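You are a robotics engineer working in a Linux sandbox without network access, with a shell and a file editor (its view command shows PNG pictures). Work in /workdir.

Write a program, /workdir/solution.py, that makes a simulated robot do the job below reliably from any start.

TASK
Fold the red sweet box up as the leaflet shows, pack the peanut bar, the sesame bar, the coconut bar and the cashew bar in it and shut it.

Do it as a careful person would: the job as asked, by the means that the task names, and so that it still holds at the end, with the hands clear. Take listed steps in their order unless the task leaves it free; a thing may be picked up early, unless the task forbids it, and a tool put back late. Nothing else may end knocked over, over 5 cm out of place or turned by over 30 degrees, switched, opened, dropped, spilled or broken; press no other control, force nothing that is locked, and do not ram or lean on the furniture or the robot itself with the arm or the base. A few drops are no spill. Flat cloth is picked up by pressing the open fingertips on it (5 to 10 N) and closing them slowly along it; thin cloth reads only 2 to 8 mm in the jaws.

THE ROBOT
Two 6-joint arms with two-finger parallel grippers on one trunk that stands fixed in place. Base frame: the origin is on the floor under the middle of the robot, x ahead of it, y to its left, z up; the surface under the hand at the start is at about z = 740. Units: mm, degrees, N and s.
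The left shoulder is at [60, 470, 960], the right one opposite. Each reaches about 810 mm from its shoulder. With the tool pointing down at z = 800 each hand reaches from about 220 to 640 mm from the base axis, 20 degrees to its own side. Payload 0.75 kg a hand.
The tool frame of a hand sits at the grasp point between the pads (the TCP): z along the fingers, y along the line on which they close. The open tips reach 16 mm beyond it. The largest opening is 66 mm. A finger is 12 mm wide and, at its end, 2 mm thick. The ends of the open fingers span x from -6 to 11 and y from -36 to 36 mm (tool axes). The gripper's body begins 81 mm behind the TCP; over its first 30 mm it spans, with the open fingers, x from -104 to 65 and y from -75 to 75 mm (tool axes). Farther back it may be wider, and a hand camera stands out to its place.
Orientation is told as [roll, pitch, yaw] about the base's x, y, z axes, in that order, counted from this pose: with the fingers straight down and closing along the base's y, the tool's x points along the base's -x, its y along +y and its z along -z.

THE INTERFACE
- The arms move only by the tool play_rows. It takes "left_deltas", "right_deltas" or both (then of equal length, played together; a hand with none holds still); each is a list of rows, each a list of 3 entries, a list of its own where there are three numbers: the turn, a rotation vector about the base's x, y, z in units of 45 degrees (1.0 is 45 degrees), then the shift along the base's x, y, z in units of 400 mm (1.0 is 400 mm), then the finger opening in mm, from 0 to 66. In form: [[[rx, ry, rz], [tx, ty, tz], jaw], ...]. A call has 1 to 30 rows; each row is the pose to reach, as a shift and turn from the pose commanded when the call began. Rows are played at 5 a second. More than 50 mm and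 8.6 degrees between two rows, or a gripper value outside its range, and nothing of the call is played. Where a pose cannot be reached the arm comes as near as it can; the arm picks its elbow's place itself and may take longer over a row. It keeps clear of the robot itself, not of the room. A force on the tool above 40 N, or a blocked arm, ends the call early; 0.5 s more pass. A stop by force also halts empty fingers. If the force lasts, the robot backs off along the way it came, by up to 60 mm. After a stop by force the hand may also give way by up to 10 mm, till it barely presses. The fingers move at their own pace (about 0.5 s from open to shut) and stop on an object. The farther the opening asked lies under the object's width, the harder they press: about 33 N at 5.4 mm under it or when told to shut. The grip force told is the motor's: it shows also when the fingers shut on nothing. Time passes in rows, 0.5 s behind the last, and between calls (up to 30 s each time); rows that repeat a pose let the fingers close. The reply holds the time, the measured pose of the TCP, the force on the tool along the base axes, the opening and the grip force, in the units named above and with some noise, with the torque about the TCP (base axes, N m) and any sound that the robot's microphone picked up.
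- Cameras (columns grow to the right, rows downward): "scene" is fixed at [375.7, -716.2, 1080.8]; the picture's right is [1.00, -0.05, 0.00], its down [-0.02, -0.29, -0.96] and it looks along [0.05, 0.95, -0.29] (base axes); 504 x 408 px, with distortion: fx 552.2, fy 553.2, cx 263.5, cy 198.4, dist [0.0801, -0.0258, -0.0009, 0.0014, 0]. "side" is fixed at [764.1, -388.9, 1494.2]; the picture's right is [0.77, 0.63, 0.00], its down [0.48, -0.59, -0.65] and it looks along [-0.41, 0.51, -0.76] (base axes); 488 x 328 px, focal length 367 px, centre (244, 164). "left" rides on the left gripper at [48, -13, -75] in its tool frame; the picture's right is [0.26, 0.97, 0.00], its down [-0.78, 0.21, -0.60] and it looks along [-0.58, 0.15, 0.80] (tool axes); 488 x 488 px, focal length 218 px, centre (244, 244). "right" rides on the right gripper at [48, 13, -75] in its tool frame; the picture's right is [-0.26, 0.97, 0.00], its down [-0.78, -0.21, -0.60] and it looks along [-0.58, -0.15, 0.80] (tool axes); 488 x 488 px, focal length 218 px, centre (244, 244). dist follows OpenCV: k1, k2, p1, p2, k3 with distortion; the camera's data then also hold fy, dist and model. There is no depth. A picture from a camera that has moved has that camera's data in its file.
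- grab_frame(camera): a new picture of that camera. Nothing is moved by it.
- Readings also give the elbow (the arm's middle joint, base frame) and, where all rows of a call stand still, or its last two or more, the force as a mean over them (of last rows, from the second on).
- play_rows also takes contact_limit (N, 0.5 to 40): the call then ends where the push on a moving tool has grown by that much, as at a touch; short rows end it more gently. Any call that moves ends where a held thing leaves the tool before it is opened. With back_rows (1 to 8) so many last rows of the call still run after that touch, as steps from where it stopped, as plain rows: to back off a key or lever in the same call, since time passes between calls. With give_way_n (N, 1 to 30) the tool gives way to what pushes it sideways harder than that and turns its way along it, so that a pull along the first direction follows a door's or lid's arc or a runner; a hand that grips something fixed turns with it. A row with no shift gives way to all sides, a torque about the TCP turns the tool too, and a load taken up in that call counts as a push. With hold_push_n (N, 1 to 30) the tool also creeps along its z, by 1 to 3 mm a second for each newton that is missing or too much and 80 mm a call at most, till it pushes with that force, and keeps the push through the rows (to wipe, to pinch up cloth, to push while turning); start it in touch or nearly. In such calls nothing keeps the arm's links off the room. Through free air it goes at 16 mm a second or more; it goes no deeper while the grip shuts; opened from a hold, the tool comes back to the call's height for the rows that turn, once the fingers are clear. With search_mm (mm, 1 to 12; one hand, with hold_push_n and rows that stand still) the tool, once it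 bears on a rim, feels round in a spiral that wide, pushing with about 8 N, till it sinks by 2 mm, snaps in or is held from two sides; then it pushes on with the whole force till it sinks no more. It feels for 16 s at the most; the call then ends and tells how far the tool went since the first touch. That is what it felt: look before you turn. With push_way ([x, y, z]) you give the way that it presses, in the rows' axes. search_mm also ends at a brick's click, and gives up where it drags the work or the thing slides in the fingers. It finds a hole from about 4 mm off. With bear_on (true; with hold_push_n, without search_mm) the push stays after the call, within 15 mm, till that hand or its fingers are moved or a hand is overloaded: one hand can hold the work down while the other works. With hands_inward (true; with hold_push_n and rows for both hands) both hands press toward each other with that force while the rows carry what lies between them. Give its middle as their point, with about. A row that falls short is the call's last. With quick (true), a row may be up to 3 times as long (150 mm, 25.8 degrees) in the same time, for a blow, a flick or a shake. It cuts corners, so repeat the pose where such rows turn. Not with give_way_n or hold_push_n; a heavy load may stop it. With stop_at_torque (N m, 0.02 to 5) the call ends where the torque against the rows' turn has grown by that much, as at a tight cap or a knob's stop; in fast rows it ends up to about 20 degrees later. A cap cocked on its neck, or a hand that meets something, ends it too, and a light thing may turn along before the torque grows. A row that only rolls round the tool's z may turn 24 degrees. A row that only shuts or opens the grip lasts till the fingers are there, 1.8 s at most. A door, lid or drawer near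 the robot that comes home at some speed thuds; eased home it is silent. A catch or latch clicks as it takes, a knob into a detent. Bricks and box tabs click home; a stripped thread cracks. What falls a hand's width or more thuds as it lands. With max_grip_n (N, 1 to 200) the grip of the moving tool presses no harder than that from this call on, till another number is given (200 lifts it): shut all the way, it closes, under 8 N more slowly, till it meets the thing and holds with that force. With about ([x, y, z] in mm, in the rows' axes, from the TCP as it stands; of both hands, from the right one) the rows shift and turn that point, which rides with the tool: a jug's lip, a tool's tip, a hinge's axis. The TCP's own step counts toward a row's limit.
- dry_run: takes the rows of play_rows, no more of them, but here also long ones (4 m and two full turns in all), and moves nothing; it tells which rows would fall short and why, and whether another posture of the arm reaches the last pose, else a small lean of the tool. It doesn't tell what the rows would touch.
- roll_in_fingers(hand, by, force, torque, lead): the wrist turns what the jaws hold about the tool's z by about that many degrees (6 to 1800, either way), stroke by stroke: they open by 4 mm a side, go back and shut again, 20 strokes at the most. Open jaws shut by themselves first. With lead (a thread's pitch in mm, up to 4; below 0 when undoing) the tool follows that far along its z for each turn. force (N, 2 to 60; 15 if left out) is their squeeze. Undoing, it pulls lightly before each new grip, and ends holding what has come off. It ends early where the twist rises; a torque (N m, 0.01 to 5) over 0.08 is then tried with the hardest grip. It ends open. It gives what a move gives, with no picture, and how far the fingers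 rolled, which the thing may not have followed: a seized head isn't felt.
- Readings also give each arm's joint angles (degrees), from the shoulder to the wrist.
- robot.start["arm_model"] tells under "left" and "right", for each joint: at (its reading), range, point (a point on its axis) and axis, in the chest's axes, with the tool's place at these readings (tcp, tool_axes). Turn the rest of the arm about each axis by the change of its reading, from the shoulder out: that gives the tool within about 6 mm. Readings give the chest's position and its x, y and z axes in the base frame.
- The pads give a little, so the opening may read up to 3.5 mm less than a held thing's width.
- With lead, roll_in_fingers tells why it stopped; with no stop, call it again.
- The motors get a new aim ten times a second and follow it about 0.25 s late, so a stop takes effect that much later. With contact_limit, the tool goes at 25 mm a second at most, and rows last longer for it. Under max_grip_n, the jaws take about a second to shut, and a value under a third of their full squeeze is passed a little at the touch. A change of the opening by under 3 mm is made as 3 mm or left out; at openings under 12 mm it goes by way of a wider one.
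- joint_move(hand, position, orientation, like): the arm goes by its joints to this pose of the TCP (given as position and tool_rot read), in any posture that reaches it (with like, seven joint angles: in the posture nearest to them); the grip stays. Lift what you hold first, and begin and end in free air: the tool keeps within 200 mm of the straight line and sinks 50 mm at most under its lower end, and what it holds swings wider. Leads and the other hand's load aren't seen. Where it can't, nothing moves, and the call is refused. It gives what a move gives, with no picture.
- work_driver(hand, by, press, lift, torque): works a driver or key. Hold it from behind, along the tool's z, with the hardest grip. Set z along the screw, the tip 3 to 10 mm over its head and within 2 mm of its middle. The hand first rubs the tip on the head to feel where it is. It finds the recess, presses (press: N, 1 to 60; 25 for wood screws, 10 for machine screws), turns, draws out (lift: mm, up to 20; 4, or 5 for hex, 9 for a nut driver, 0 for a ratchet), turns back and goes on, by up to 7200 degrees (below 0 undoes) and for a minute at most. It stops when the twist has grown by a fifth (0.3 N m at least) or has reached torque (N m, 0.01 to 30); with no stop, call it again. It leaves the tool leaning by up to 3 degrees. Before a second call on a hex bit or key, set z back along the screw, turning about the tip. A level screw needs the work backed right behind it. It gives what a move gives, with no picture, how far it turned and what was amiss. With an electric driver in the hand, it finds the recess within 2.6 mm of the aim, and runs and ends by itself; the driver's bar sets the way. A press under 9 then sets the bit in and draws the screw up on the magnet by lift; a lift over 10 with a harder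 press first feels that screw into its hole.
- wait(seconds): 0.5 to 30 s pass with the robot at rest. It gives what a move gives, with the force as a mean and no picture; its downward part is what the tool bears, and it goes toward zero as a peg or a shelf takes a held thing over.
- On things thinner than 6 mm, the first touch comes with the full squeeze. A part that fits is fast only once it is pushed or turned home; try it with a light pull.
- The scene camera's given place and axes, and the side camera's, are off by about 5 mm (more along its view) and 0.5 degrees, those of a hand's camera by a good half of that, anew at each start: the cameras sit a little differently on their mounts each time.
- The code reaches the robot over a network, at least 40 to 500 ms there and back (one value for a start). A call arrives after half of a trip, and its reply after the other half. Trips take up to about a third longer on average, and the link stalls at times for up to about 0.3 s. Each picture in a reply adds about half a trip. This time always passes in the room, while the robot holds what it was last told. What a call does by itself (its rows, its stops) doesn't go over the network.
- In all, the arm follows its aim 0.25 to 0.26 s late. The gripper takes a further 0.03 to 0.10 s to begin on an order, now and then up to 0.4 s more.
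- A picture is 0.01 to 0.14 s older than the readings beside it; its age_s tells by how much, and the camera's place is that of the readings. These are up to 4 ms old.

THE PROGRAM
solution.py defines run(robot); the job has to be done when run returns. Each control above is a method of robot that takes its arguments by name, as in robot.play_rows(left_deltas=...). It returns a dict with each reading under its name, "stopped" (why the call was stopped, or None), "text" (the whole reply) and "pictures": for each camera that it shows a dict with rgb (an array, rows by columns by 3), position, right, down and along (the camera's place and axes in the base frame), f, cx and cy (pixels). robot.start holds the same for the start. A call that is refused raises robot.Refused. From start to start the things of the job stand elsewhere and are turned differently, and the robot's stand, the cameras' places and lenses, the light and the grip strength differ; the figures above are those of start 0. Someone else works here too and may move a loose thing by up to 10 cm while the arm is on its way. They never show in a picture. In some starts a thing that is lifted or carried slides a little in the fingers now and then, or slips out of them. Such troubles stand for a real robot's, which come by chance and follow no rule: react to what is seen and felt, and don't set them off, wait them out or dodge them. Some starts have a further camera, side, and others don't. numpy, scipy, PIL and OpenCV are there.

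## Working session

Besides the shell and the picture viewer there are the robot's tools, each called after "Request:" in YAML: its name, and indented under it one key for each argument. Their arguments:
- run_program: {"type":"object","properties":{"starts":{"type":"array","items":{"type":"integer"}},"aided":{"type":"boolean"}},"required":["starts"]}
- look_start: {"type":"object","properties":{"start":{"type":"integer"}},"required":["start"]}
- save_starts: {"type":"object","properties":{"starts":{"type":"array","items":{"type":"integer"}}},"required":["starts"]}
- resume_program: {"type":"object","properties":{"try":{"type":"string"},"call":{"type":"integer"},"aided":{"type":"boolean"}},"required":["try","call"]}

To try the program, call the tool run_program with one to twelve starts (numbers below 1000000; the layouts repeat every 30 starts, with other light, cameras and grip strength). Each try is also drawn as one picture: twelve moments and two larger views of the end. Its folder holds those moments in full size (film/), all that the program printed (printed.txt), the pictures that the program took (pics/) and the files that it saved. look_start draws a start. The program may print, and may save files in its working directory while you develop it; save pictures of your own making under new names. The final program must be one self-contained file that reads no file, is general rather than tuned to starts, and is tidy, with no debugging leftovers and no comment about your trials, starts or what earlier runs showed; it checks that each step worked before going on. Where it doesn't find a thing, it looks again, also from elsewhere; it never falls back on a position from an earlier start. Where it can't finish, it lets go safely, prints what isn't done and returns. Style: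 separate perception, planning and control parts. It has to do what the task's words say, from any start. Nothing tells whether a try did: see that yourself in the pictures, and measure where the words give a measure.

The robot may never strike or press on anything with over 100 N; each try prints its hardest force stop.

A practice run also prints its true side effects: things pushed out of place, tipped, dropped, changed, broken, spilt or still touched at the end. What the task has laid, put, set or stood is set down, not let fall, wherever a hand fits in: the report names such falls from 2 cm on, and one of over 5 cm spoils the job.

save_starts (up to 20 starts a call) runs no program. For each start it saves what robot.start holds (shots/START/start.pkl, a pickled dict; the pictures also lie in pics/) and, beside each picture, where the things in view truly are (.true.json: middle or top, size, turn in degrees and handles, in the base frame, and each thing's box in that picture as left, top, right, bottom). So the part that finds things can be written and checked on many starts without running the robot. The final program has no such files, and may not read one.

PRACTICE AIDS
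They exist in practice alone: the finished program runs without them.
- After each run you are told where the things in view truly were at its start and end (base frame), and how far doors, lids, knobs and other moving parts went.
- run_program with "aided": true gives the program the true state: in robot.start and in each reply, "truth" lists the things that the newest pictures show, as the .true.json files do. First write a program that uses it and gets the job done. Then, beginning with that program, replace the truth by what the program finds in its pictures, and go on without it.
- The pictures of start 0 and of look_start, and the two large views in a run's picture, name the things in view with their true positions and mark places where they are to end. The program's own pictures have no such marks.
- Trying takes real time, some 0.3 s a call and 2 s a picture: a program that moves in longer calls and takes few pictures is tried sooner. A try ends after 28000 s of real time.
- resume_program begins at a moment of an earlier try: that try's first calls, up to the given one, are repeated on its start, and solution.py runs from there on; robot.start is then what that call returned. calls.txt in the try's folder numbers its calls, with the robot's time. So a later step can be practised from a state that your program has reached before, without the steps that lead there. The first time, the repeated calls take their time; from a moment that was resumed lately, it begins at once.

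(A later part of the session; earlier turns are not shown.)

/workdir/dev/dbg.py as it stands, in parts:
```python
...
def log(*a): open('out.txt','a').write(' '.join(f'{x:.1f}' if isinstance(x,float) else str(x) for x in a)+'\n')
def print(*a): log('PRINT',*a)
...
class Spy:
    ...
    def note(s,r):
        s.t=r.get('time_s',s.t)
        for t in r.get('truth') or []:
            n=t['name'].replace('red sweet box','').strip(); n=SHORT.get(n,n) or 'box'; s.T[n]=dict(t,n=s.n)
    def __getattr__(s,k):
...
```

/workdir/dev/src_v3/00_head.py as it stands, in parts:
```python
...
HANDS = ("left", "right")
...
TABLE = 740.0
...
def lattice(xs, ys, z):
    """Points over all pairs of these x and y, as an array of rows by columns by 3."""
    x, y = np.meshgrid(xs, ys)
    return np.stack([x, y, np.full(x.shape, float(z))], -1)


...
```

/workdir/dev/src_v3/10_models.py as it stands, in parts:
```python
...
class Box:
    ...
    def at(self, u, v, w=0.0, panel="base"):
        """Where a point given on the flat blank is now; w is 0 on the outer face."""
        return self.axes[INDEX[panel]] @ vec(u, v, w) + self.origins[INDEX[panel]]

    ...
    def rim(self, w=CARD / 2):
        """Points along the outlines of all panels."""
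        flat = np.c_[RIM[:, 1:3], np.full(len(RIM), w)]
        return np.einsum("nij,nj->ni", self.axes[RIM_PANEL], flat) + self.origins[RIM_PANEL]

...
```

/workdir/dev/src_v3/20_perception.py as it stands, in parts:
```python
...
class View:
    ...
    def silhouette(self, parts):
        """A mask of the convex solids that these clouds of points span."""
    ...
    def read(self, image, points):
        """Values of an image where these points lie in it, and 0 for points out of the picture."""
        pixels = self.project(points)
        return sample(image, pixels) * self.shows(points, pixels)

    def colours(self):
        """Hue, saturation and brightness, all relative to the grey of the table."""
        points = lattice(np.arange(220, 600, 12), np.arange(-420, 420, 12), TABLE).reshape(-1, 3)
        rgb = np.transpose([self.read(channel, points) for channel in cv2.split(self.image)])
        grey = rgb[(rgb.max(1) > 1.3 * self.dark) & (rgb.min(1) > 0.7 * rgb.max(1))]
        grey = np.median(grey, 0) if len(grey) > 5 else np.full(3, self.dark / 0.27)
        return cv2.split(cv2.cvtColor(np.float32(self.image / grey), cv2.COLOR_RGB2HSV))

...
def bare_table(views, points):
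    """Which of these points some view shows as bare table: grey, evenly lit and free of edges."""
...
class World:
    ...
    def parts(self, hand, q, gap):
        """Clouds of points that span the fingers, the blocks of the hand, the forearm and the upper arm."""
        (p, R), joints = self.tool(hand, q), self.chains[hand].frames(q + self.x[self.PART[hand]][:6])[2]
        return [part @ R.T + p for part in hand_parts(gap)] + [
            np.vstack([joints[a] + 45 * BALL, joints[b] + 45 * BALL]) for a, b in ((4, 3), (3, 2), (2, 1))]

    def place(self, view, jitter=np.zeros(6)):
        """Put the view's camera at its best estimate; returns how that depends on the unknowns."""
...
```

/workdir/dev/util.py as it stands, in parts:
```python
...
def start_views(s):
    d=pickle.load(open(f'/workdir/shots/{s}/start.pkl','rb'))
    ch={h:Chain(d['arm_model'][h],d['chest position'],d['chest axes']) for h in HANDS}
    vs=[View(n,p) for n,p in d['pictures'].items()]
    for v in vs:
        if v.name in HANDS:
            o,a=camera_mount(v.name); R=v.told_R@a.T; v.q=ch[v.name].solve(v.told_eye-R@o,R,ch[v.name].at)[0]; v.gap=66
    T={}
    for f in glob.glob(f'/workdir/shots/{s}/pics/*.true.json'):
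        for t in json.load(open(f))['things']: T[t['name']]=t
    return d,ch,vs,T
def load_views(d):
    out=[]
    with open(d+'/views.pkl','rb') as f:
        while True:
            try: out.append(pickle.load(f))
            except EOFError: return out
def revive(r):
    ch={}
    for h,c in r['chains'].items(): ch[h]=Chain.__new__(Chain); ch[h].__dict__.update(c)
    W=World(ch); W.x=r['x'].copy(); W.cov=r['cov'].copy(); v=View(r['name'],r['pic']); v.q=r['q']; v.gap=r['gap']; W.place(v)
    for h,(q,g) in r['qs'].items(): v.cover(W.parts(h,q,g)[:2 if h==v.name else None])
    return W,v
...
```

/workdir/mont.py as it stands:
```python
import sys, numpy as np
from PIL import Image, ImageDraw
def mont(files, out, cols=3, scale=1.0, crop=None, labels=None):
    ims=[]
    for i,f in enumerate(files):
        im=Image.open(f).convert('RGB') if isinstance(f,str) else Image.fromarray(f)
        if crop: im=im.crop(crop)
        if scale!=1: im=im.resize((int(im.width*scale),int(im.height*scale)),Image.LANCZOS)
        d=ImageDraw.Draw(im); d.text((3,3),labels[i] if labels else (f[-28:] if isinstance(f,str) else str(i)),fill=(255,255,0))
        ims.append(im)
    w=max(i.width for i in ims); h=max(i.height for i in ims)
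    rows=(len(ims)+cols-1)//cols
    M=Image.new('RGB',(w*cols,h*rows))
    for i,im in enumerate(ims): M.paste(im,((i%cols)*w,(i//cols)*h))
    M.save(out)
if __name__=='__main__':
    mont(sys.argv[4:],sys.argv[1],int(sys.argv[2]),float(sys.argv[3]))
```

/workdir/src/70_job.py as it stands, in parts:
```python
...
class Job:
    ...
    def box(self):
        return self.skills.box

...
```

View /workdir/tmp/see.png

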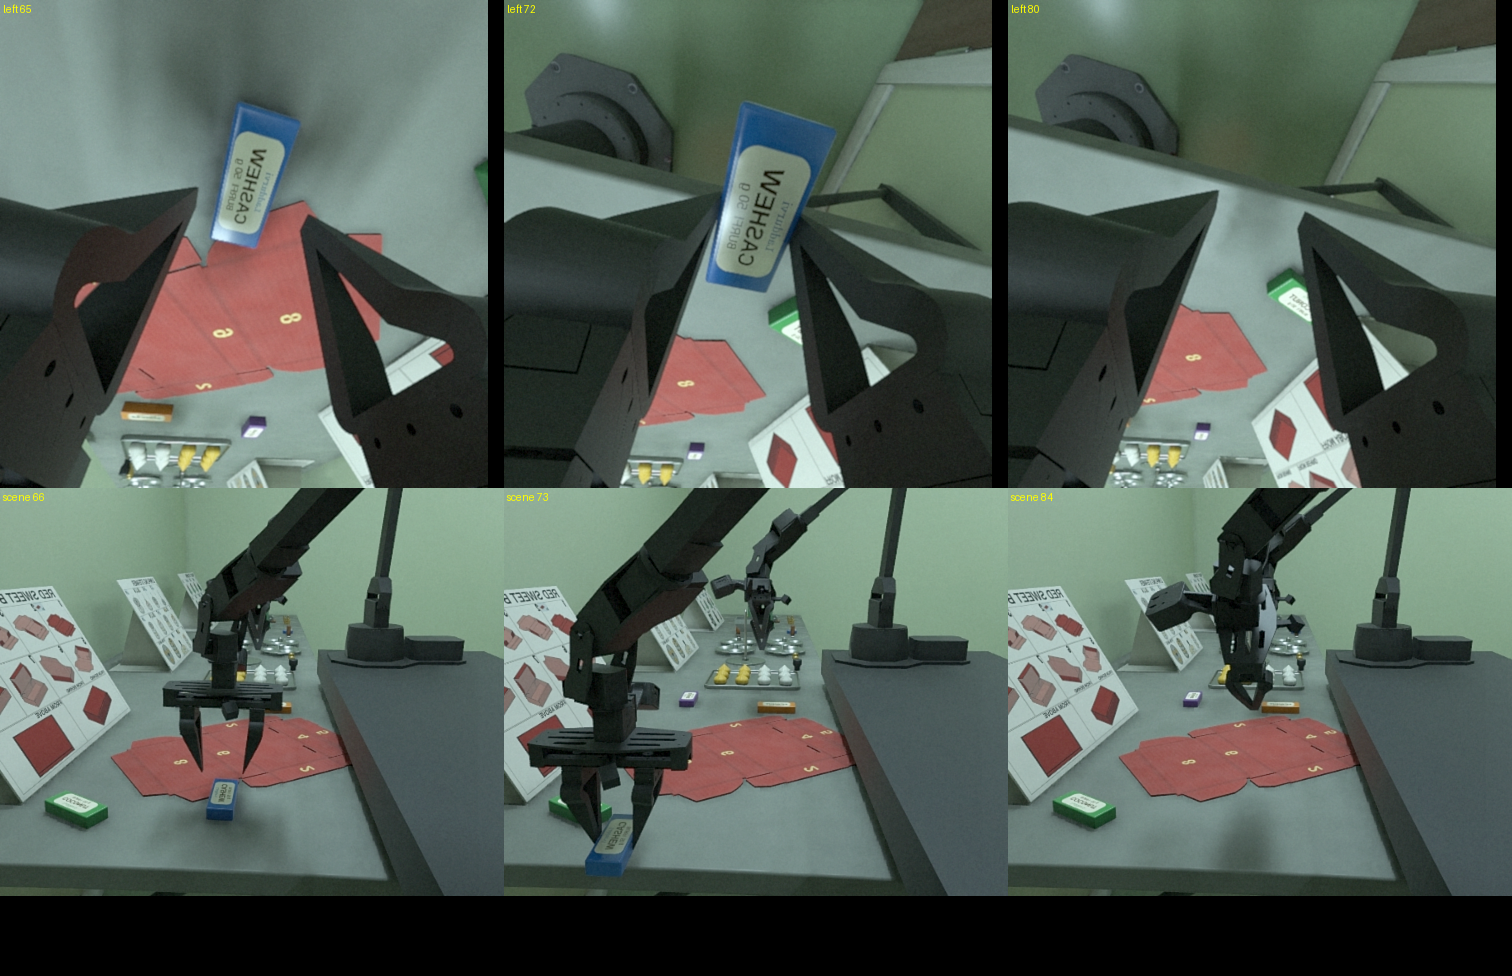

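```bash
cd /workdir && cat > dev/t6.py <<'E'
exec(open('/workdir/dev/util.py').read())
def bare2(views, points, box):
    bare = np.zeros(points.shape[:-1], int)
    near = cKDTree(box.rim()).query(points)[0] < 25
    for view in views:
        _, saturation, brightness = view.colours()
        rough = cv2.morphologyEx(brightness, cv2.MORPH_GRADIENT, np.ones((5, 5), np.uint8))
        grey = (saturation < 0.14) & (brightness > 0.55) & (brightness < 1.8) & (rough < RO * brightness)
        regions = cv2.connectedComponents(np.uint8(view.read(np.float32(grey), points) > 0.9), connectivity=4)[1]
        bare += np.isin(regions, regions[near & (regions > 0)])
    return bare
RO=float(sys.argv[1]); ims=[];labs=[]
for d in sorted(glob.glob('runs/047_start*')):
    V=load_views(d); ck=sorted(int(os.path.basename(f)[:-3]) for f in glob.glob(d+'/*.ck'))[0]
    last=[r for r in V if r['n']>ck][0]; W,_=revive(last); vs=[]
    for r in V:
        if r['n']<=ck:
            _,v=revive(r); W.place(v); vs.append(v)
    vs=vs[1:10]
    table = lattice(np.arange(170, 640, 4), np.arange(-560, 560, 4), TABLE)
    old=bare_table(vs,table); new=bare2(vs,table,W.box)
    im=np.zeros(old.shape+(3,),np.uint8); im[old]=(120,40,40); im[new>0]=(110,110,110); im[new>1]=(220,220,220)
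    ims.append(np.ascontiguousarray(cv2.resize(im,None,fx=2,fy=1.5,interpolation=cv2.INTER_NEAREST))); labs.append(d[9:]+f' {W.box.p[1]:.0f}')
mont(ims,'/workdir/tmp/see.png',6,labels=labs)
E
python3 dev/t6.py 0.18
```

```text
(no output)
```

View /workdir/tmp/see.png

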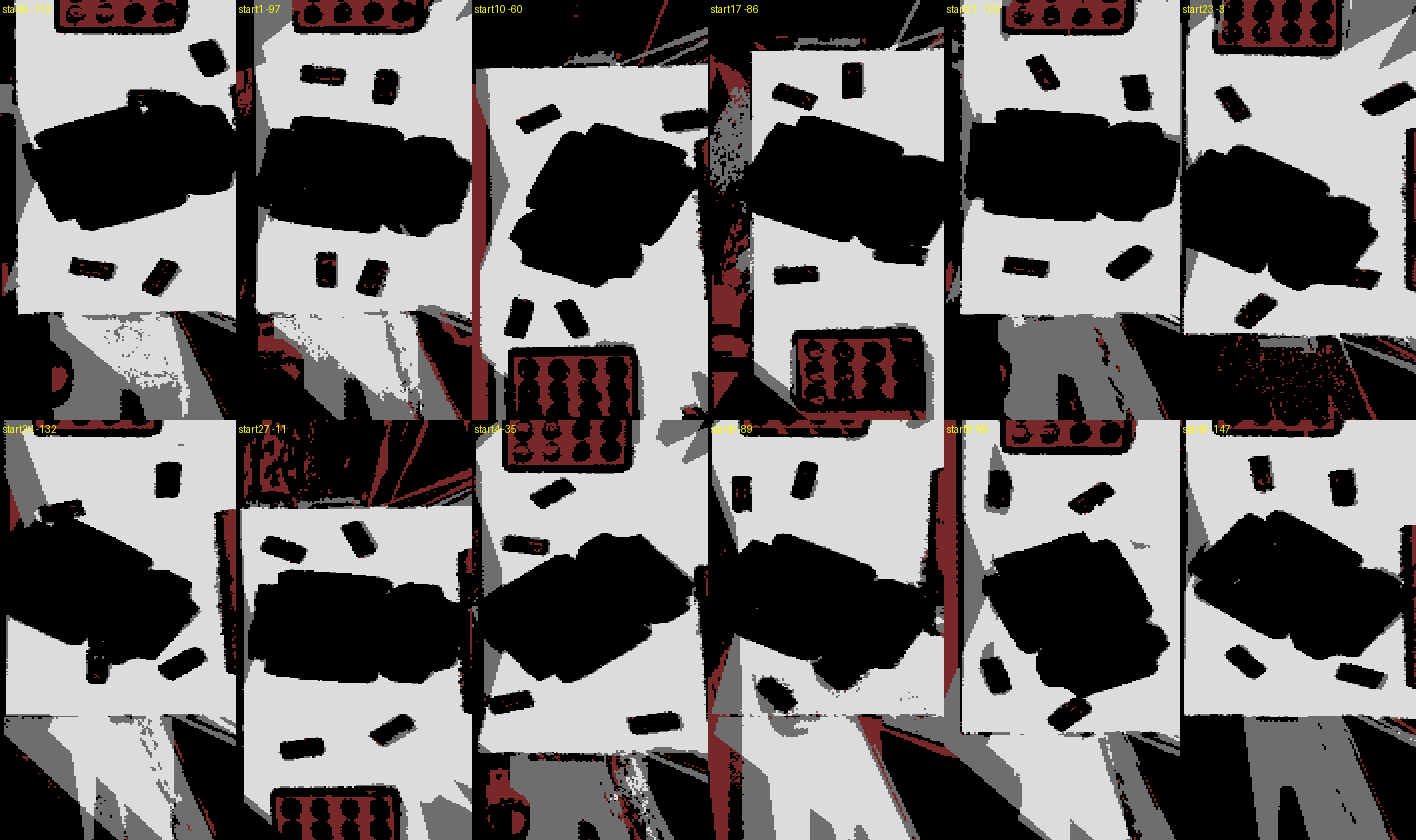

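```bash
cd /workdir && cat > dev/t7.py <<'E'
exec(open('/workdir/dev/util.py').read())
ims=[];labs=[]
for d in sorted(glob.glob('runs/047_start*')):
    V=load_views(d); ck=sorted(int(os.path.basename(f)[:-3]) for f in glob.glob(d+'/*.ck'))[0]
    last=[r for r in V if r['n']>ck][0]; W,_=revive(last); vs=[]
    for r in V:
        if r['n']<=ck:
            _,v=revive(r); W.place(v); vs.append(v)
    vs=vs[1:10]
    table = lattice(np.arange(150, 640, 4), np.arange(-560, 560, 4), TABLE)
    tot=0;n=0
    for v in vs:
        L=np.log(v.light+8); rough=cv2.morphologyEx(L, cv2.MORPH_GRADIENT, np.ones((5, 5), np.uint8))
        w=v.read(cv2.dilate(v.clear,np.ones((5,5),np.uint8))*(1-v.silhouette(W.parts(v.name,v.q,v.gap)[:2]) if v.name in HANDS else 1),table)
        tot=tot+w*np.minimum(v.read(rough,table),0.3); n=n+w
    e=tot/(n+.3)
    im=np.uint8(np.clip(e/0.3*255,0,255))[...,None].repeat(3,2)
    ims.append(np.ascontiguousarray(cv2.resize(im,None,fx=2,fy=1.5,interpolation=cv2.INTER_AREA))); labs.append(d[9:]+f' {W.box.p[1]:.0f}')
mont(ims,'/workdir/tmp/see.png',6,labels=labs)
E
python3 dev/t7.py
```

```text
(no output)
```

View /workdir/tmp/see.png

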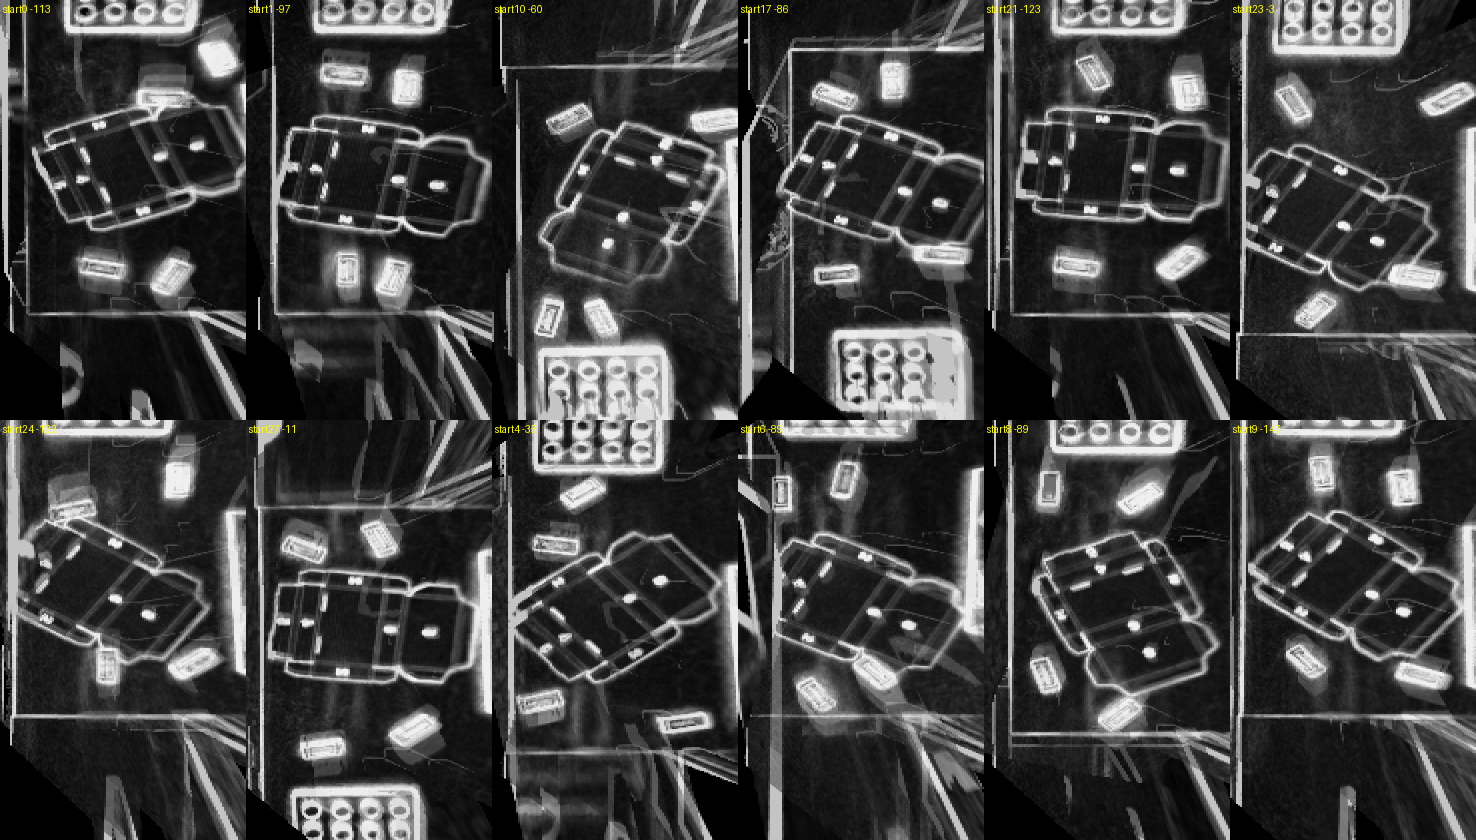

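```bash
cd /workdir && cat > dev/t8.py <<'E'
exec(open('/workdir/dev/util.py').read())
xs,ys=np.arange(150, 640, 3), np.arange(-560, 560, 3); table = lattice(xs,ys,TABLE)
def edges(vs):
    tot=0;n=0
    for v in vs:
        rough=cv2.morphologyEx(np.log(v.light+8), cv2.MORPH_GRADIENT, np.ones((5, 5), np.uint8))
        w=v.read(cv2.dilate(v.clear,np.ones((5,5),np.uint8)),table)
        tot=tot+w*np.minimum(v.read(rough,table),0.3); n=n+w
    return tot/(n+.3)
def peaks(p,at): return [(int(at[i]),round(float(p[i]),2)) for i in range(2,len(p)-2) if p[i]==p[max(0,i-4):i+5].max() and p[i]>0.045]
if sys.argv[1]=='runs':
  for d in sorted(glob.glob('runs/047_start*')):
    V=load_views(d); ck=sorted(int(os.path.basename(f)[:-3]) for f in glob.glob(d+'/*.ck'))[0]
    last=[r for r in V if r['n']>ck][0]; W,_=revive(last); vs=[]
    for r in V:
        if r['n']<=ck:
            _,v=revive(r); W.place(v); vs.append(v)
    e=edges(vs[1:10]); y0=W.box.p[1]; e=e-cv2.morphologyEx(e,cv2.MORPH_OPEN,np.ones((11,11),np.uint8))
    print(d[9:],W.box.p[:2].round(),'y',peaks(np.percentile(e[:,(xs>280)&(xs<560)],30,axis=1),ys),'x',peaks(np.percentile(e[abs(ys-y0)<330][:,xs<330],45,axis=0),xs))
else:
  for s in range(30):
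    d,ch,vs,T=start_views(s); b=T['red sweet box']['centre']; e=edges(vs); e=e-cv2.morphologyEx(e,cv2.MORPH_OPEN,np.ones((11,11),np.uint8))
    print(s,np.round(b[:2]),np.round(d['pictures']['scene']['position']),'y',peaks(np.percentile(e[:,(xs>280)&(xs<560)],30,axis=1),ys),'x',peaks(np.percentile(e[abs(ys-b[1])<330][:,xs<330],55,axis=0),xs))
E
python3 dev/t8.py runs; python3 dev/t8.py shots
```

```text
start0 [ 390. -113.] y [(-518, 0.07), (-488, 0.12), (-485, 0.12), (-482, 0.12), (-479, 0.12), (277, 0.1)] x [(156, 0.16), (159, 0.16), (162, 0.16), (201, 0.09)]
start1 [369. -97.] y [(-518, 0.07), (-482, 0.12), (274, 0.08)] x [(201, 0.21), (204, 0.21)]
start10 [442. -60.] y [(-383, 0.15), (367, 0.07), (370, 0.07), (373, 0.07), (376, 0.07), (379, 0.07), (382, 0.07)] x [(198, 0.13)]
start17 [404. -86.] y [(-458, 0.05), (-431, 0.15), (322, 0.1), (325, 0.1), (328, 0.1), (331, 0.1), (334, 0.1), (517, 0.06), (520, 0.06), (523, 0.06), (526, 0.06), (529, 0.06)] x [(168, 0.18), (255, 0.16)]
start21 [ 373. -123.] y [(-512, 0.08), (-482, 0.14), (-479, 0.14), (-476, 0.14), (19, 0.13), (277, 0.14)] x [(171, 0.21), (201, 0.08)]
start23 [305.  -3.] y [(-434, 0.11), (-431, 0.11), (-428, 0.11), (-425, 0.11), (-422, 0.11), (331, 0.13)] x [(174, 0.2)]
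start24 [ 310. -132.] y [(-536, 0.14), (-533, 0.14), (-530, 0.14), (-527, 0.14), (-524, 0.14), (229, 0.13)] x [(177, 0.17)]
start27 [353. -11.] y [(-329, 0.11), (133, 0.1), (421, 0.11), (424, 0.11), (439, 0.08)] x [(177, 0.2)]
start4 [358. -35.] y [(-431, 0.15), (322, 0.08)] x [(183, 0.2)]
start6 [345. -89.] y [(-539, 0.05), (-521, 0.07), (229, 0.08)] x [(222, 0.11)]
start8 [414. -89.] y [(-518, 0.06), (-482, 0.13), (-479, 0.13), (277, 0.12)] x [(201, 0.2)]
start9 [ 365. -147.] y [(-524, 0.12), (229, 0.13)] x [(174, 0.2)]
0 [389. 110.] [ 376. -716. 1081.] y [(-302, 0.05), (-275, 0.11), (469, 0.05)] x [(195, 0.13)]
1 [365.  93.] [ 104.  781. 1203.] y [(481, 0.12)] x [(198, 0.17)]
2 [380. -21.] [ 113.  774. 1091.] y [(-149, 0.05), (112, 0.09), (370, 0.12), (373, 0.12), (376, 0.12)] x [(168, 0.11), (204, 0.16)]
3 [359.  85.] [ 152. -700. 1029.] y [(-269, 0.06), (475, 0.05), (502, 0.08), (505, 0.08), (508, 0.08)] x [(210, 0.22)]
4 [355.  31.] [ 141.  837. 1264.] y [(-332, 0.09)] x [(180, 0.14)]
5 [342.  26.] [ -10. 1044. 1165.] y [(-374, 0.07), (388, 0.07)] x [(180, 0.18), (231, 0.09)]
6 [346.  89.] [  59.  937. 1073.] y [(517, 0.12), (520, 0.12), (523, 0.12)] x [(180, 0.12), (225, 0.1)]
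7 [363. 121.] [ 209.  888. 1162.] y [(-266, 0.06)] x [(171, 0.12), (195, 0.08), (219, 0.09)]
8 [413.  86.] [ 116. -721. 1087.] y [(-305, 0.07), (-278, 0.14)] x [(195, 0.16), (270, 0.05), (273, 0.05), (276, 0.05)]
9 [366. 148.] [ 258. -676. 1083.] y [(538, 0.05)] x [(174, 0.12)]
10 [439. -52.] [ 117. -781. 1092.] y [(-383, 0.08), (370, 0.06), (418, 0.06)] x [(189, 0.23), (192, 0.23)]
11 [350.  56.] [ 102. -659. 1180.] y [(472, 0.05)] x [(189, 0.12), (222, 0.08)]
12 [353.  50.] [ 107. -732. 1211.] y [(-329, 0.16)] x [(156, 0.07), (198, 0.16), (225, 0.07)]
13 [322.  28.] [   18. -1017.  1321.] y [(-368, 0.07), (-332, 0.08), (418, 0.09)] x [(183, 0.18), (186, 0.18), (225, 0.09)]
14 [292. -32.] [ 122.  692. 1159.] y [(-377, 0.09)] x [(171, 0.11), (195, 0.1)]
15 [316.  74.] [ 117. -740. 1207.] y [(-326, 0.11), (424, 0.06)] x [(189, 0.17)]
16 [354. 118.] [ 230. 1201. 1167.] y [(-281, 0.08), (457, 0.06)] x [(177, 0.14), (204, 0.08)]
17 [400. -85.] [ 419. -906. 1194.] y [(-458, 0.07), (-431, 0.09), (-428, 0.09)] x [(162, 0.06), (180, 0.12), (246, 0.14)]
18 [378.  71.] [  88.  835. 1171.] y [(421, 0.13), (424, 0.13), (427, 0.13), (463, 0.05)] x [(180, 0.07), (198, 0.17)]
19 [346.  94.] [ 120.  867. 1112.] y [(490, 0.05), (505, 0.05)] x [(198, 0.15)]
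20 [349. -66.] [ 156.  677. 1128.] y [(-203, 0.08), (67, 0.07)] x [(183, 0.09), (288, 0.05)]
21 [370. 122.] [ 251. -696. 1139.] y [(-281, 0.16), (-20, 0.08), (475, 0.07)] x [(168, 0.12), (204, 0.09)]
22 [367. -60.] [ 141. -845. 1107.] y [(-431, 0.07), (313, 0.09), (316, 0.09), (319, 0.09), (322, 0.09), (325, 0.09), (328, 0.09), (355, 0.06), (415, 0.06)] x [(204, 0.18)]
23 [305.   6.] [ 193. -765. 1253.] y [(-353, 0.07), (-326, 0.11), (472, 0.06), (475, 0.06), (478, 0.06)] x [(171, 0.1), (186, 0.11)]
24 [308. 132.] [ 295. -677. 1052.] y [(-227, 0.14), (538, 0.07), (541, 0.07), (544, 0.07), (547, 0.07), (550, 0.07)] x [(177, 0.12)]
25 [351.  44.] [  59. -698. 1181.] y [(-350, 0.1), (-329, 0.19)] x [(165, 0.13), (207, 0.08)]
26 [320.  53.] [ 157. -708. 1192.] y [(-344, 0.07), (-326, 0.09), (427, 0.06)] x [(180, 0.11), (207, 0.11)]
27 [351. -10.] [ 179.  839. 1177.] y [(130, 0.05), (460, 0.06), (463, 0.06)] x [(165, 0.17), (189, 0.07)]
28 [345. 121.] [ 254.  845. 1196.] y [(247, 0.06), (520, 0.09)] x [(171, 0.17), (216, 0.08), (294, 0.05)]
29 [348.   6.] [ 238. -787. 1139.] y [(-326, 0.09), (421, 0.06), (502, 0.06)] x [(171, 0.11), (195, 0.1)]
```

```bash
cd /workdir && cat dev/ed.py; grep -n "bare_table\|cluttered\|def \|^class " dev/fake.py | cut -c1-170; cat fk.sh
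```

```text
def sub(f,a,b):
    f='/workdir/'+f; s=open(f).read(); assert s.count(a)==1,(f,a,s.count(a)); open(f,'w').write(s.replace(a,b))
5:def log(*a): builtins.print(*[f'{x:.1f}' if isinstance(x,float) else x for x in a],flush=True)
10:def mirror_box(b):
13:def mirror_bar(b): return Bar(*FLIP*b.p,-b.yaw)
14:class Fake:
16:    def __init__(s,n):
24:    def reply(s):
30:    def picture(s,c):
36:    def grab_frame(s,camera): s.t+=.4; return dict(s.reply(),pictures={camera:s.picture(camera)})
37:    def wait(s,seconds): s.t+=seconds; return s.reply()
38:    def play_rows(s,max_grip_n=None,**a):
54:def mine(): return mirror_box(F.box) if D.mirrored else F.box
55:def set_mine(b): F.box=mirror_box(b) if D.mirrored else b
56:def my_bars(): return {n:mirror_bar(b) if D.mirrored else Bar(*b.p,b.yaw) for n,b in F.bars.items()}
58:def _(go,S,angles): go(); set_mine(mine().folded({n:a+(np.random.normal()*1.5 if RENDER and a<80 else 0) for n,a in angles.items()}))
60:def _(go,W,box,names=(),shift=5):
64:def _(go,rig,rows,free,options): check_rows(rig,rows,free); return go()
65:def calibrated(S):
75:    def oracle(W,*a,**k): W.x[W.PART['box']]=mine().state; D.matches=99; return 99
77:    def displaced(*a): return None
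78:    def search_place(b,v): return b
80:    def find_blank(views): return [mine() if D.job else F.box]
81:    def find_bar(views,name,near=None,least=0): return my_bars()[name]
82:    def bare_table(views,P):
#!/bin/bash
export OMP_NUM_THREADS=1 OPENBLAS_NUM_THREADS=1; cd /workdir
(python3 dev/fake.py $1 ${@:3} > tmp/f1.txt 2>&1 &  python3 dev/fake.py $2 ${@:3} > tmp/f2.txt 2>&1; wait); python3 dev/fsum.py tmp/f1.txt tmp/f2.txt
```

```bash
cd /workdir && sed -n '14,110p' dev/fake.py | cut -c1-260; cat dev/fsum.py
```

```text
class Fake:
    class Refused(Exception): pass
    def __init__(s,n):
        d,s.ch,_,T=start_views(n); s.d=d; s.rows=0; s.t=0; s.pics=0; rng=np.random.default_rng(n); b=T['red sweet box']
        s.W=World(s.ch)
        if RENDER: s.W.x[:42]=rng.normal(size=42)*np.sqrt(np.diag(s.W.cov))[:42]*float(os.environ.get("ERR",1))
        s.box=FLAT.moved(b['centre'][0]-3,b['centre'][1],wrap(b['yaw']+90)); s.bars={k:Bar(*T[k]['centre'][:2],TABLE,T[k]['yaw']) for k in HUES}
        s.y0=s.box.p[1]; s.q={h:c.at.copy() for h,c in s.ch.items()}; s.cmd={h:c.pose(c.at) for h,c in s.ch.items()}; s.gap={h:66. for h in HANDS}; s.held={}
        s.start={**d,**s.reply()}
        s.start['pictures']={c:s.picture(c) for c in ('scene',*HANDS)} if RENDER else d['pictures']
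    def reply(s):
        r=dict(stopped=None,text='time_s',time_s=s.t,pictures={})
        for h in HANDS:
            p,R=s.ch[h].pose(s.q[h]); r.update({h+'_position':list(p),h+'_tool_rot':list(Rotation.from_matrix(R@DOWNWARD.T).as_euler('xyz',degrees=True)),h+'_force':[0,0,0],h+'_joint angles':list(np.insert(s.q[h],2,0)),h+'_finger_gap':s.gap[h],h+'_gripper_forc
        r['truth']=[dict(name=n,now=s.box[n]) for n in list(PANELS)[1:]]+[dict(name='red sweet box',centre=s.box.p,yaw=s.box.yaw-90)]+[dict(name=n,centre=b.p,yaw=b.yaw) for n,b in s.bars.items()]
        return r
    def picture(s,c):
        s.pics+=1; told=hand_pic(c,*s.ch[c].pose(s.q[c])) if c in HANDS else s.d['pictures'][c]
        if not RENDER: return dict(told,rgb=np.zeros((16,16,3),np.uint8))
        v=View(c,told); v.q=s.q.get(c); s.W.place(v)
        parts=[p for h in HANDS for p in s.W.parts(h,s.q[h],s.gap[h])[:2 if h==c else None]]
        return dict(told,rgb=render(dict(told,position=v.eye,right=v.R[:,0],down=v.R[:,1],along=v.R[:,2]),s.box,s.bars,parts)['rgb'])
    def grab_frame(s,camera): s.t+=.4; return dict(s.reply(),pictures={camera:s.picture(camera)})
    def wait(s,seconds): s.t+=seconds; return s.reply()
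    def play_rows(s,max_grip_n=None,**a):
        n={len(v) for v in a.values()}; assert len(n)==1 and 0<max(n)<=30,n; s.rows+=max(n); s.t+=max(n)/5+.9; json.dumps(a)
        for h in HANDS:
            p0,R0=pp,Rp=s.cmd[h]
            for r,t,j in a.get(h+'_deltas',[]):
                p,R=p0+400*vec(*t),turn(45*vec(*r))@R0; s.q[h],miss=s.ch[h].solve(p,R,s.q[h]); assert 0<=j<=66,j; assert miss<4,miss
                assert np.linalg.norm(p-pp)<49.5 and np.linalg.norm(turn_of(R@Rp.T))<8.55
                pp,Rp=s.cmd[h]=p,R; P,A=s.W.tool(h,s.q[h])
                if h not in s.held and j<BAR[1]<s.gap[h]:
                    for k,b in s.bars.items():
                        if np.linalg.norm(P+A@TIP-b.p-7*UP)<14: s.held[h]=k,(b.p-P)@A,A.T@b.R
                if h in s.held:
                    k,o,M=s.held[h]; M=A@M; b=s.bars[k]=Bar(*P+A@o,np.arctan2(M[1,0],M[0,0])/DEG)
                    if j>BAR[1]+3: del s.held[h]; log('   laid',k,b.p,round(b.yaw),'in box',s.box.local(b.p)); b.p[2]=TABLE+CARD*(abs(s.box.local(b.p)[:2])<(60,100)).all()
                s.gap[h]=33 if h in s.held else j
        return s.reply()
def mine(): return mirror_box(F.box) if D.mirrored else F.box
def set_mine(b): F.box=mirror_box(b) if D.mirrored else b
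def my_bars(): return {n:mirror_bar(b) if D.mirrored else Bar(*b.p,b.yaw) for n,b in F.bars.items()}
@around(Moves,'suppose')
def _(go,S,angles): go(); set_mine(mine().folded({n:a+(np.random.normal()*1.5 if RENDER and a<80 else 0) for n,a in angles.items()}))
@around(World,'assume')
def _(go,W,box,names=(),shift=5):
    go()
    if traceback.extract_stack(limit=4)[-3].name in('drag','carry'): set_mine(mine().moved(*box.state[[0,1,5]]))
@around(Rig,'_play')
def _(go,rig,rows,free,options): check_rows(rig,rows,free); return go()
def calibrated(S):
    out=[]
    for h in HANDS:
        H=OTHER[h] if D.mirrored else h; f=FLIP if D.mirrored else 1
        for P in (Pose(S.box.at(0,0,0),leaning(40,SIGN[h]*90)),Pose(S.box.at(0,SIGN[h]*100,20),leaning(0,0,90))):
            q=posture(S.world,h,P)
            if q is not None: p,R=F.W.tool(H,q); out.append(np.round(mine().local(f*(p+R@TIP))-S.box.local(P.at),1))
    log('  tip errors',*out)
D.calibrated=calibrated
if not RENDER:
    def oracle(W,*a,**k): W.x[W.PART['box']]=mine().state; D.matches=99; return 99
    World.update=World.absorb=oracle
    def displaced(*a): return None
    def search_place(b,v): return b
    World.align=lambda *a:None
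    def find_blank(views): return [mine() if D.job else F.box]
    def find_bar(views,name,near=None,least=0): return my_bars()[name]
    def bare_table(views,P):
        b=mine(); ok=(abs(P[...,1]-F.y0*(-1 if D.mirrored else 1))<340)&(P[...,0]>200)&(P[...,0]<600)
        return ok&(cKDTree(np.vstack([b.rim(),patch(-140,240,-85,85)@b.R.T+b.p]+[x.outline() for x in my_bars().values()])).query(P)[0]>9)
    if 'v' not in sys.argv: compare=lambda *a:None
for n in map(int,sys.argv[1].split(',')):
    log('######## start',n); D.k=0; D.job=None; D.mirrored=False; D.t0=time.process_time(); F=Fake(n); run(F); log('rows',F.rows,'pictures',F.pics)
import re,sys,collections
t=''.join(open(f).read() for f in sys.argv[1:]); W=collections.defaultdict(list)
for part in t.split('######## start ')[1:]:
    n=part.split()[0]; st=''
    for l in part.split('\n'):
        if '>>' in l: st=l.split('>> ')[1].split()[0]
        m=re.match(r"\s+\? call \d+ (\[.*?\])(.*)",l)
        if m:
            for h,d in re.findall(r"(left|right) (\{.*?\})",m[2]):
                for k,v in eval(d).items(): W[(st,eval(m[1])[-1],h,k)].append((v,n))
    print(n,'p',part.count('>> park'),'drags',part.count('>> drag'),'carry',part.count('>> carry'),re.findall(r'END.*',part),list(dict.fromkeys(l[6:90] for l in part.split('\n') if l.startswith('PRINT') and 'folded, packed' not in l))[:2],part.count('Traceback')*'TRACEBACK')
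for k,v in sorted(W.items()): print(k,len({n for _,n in v}),'starts; worst',sorted(set(v))[:3])
```

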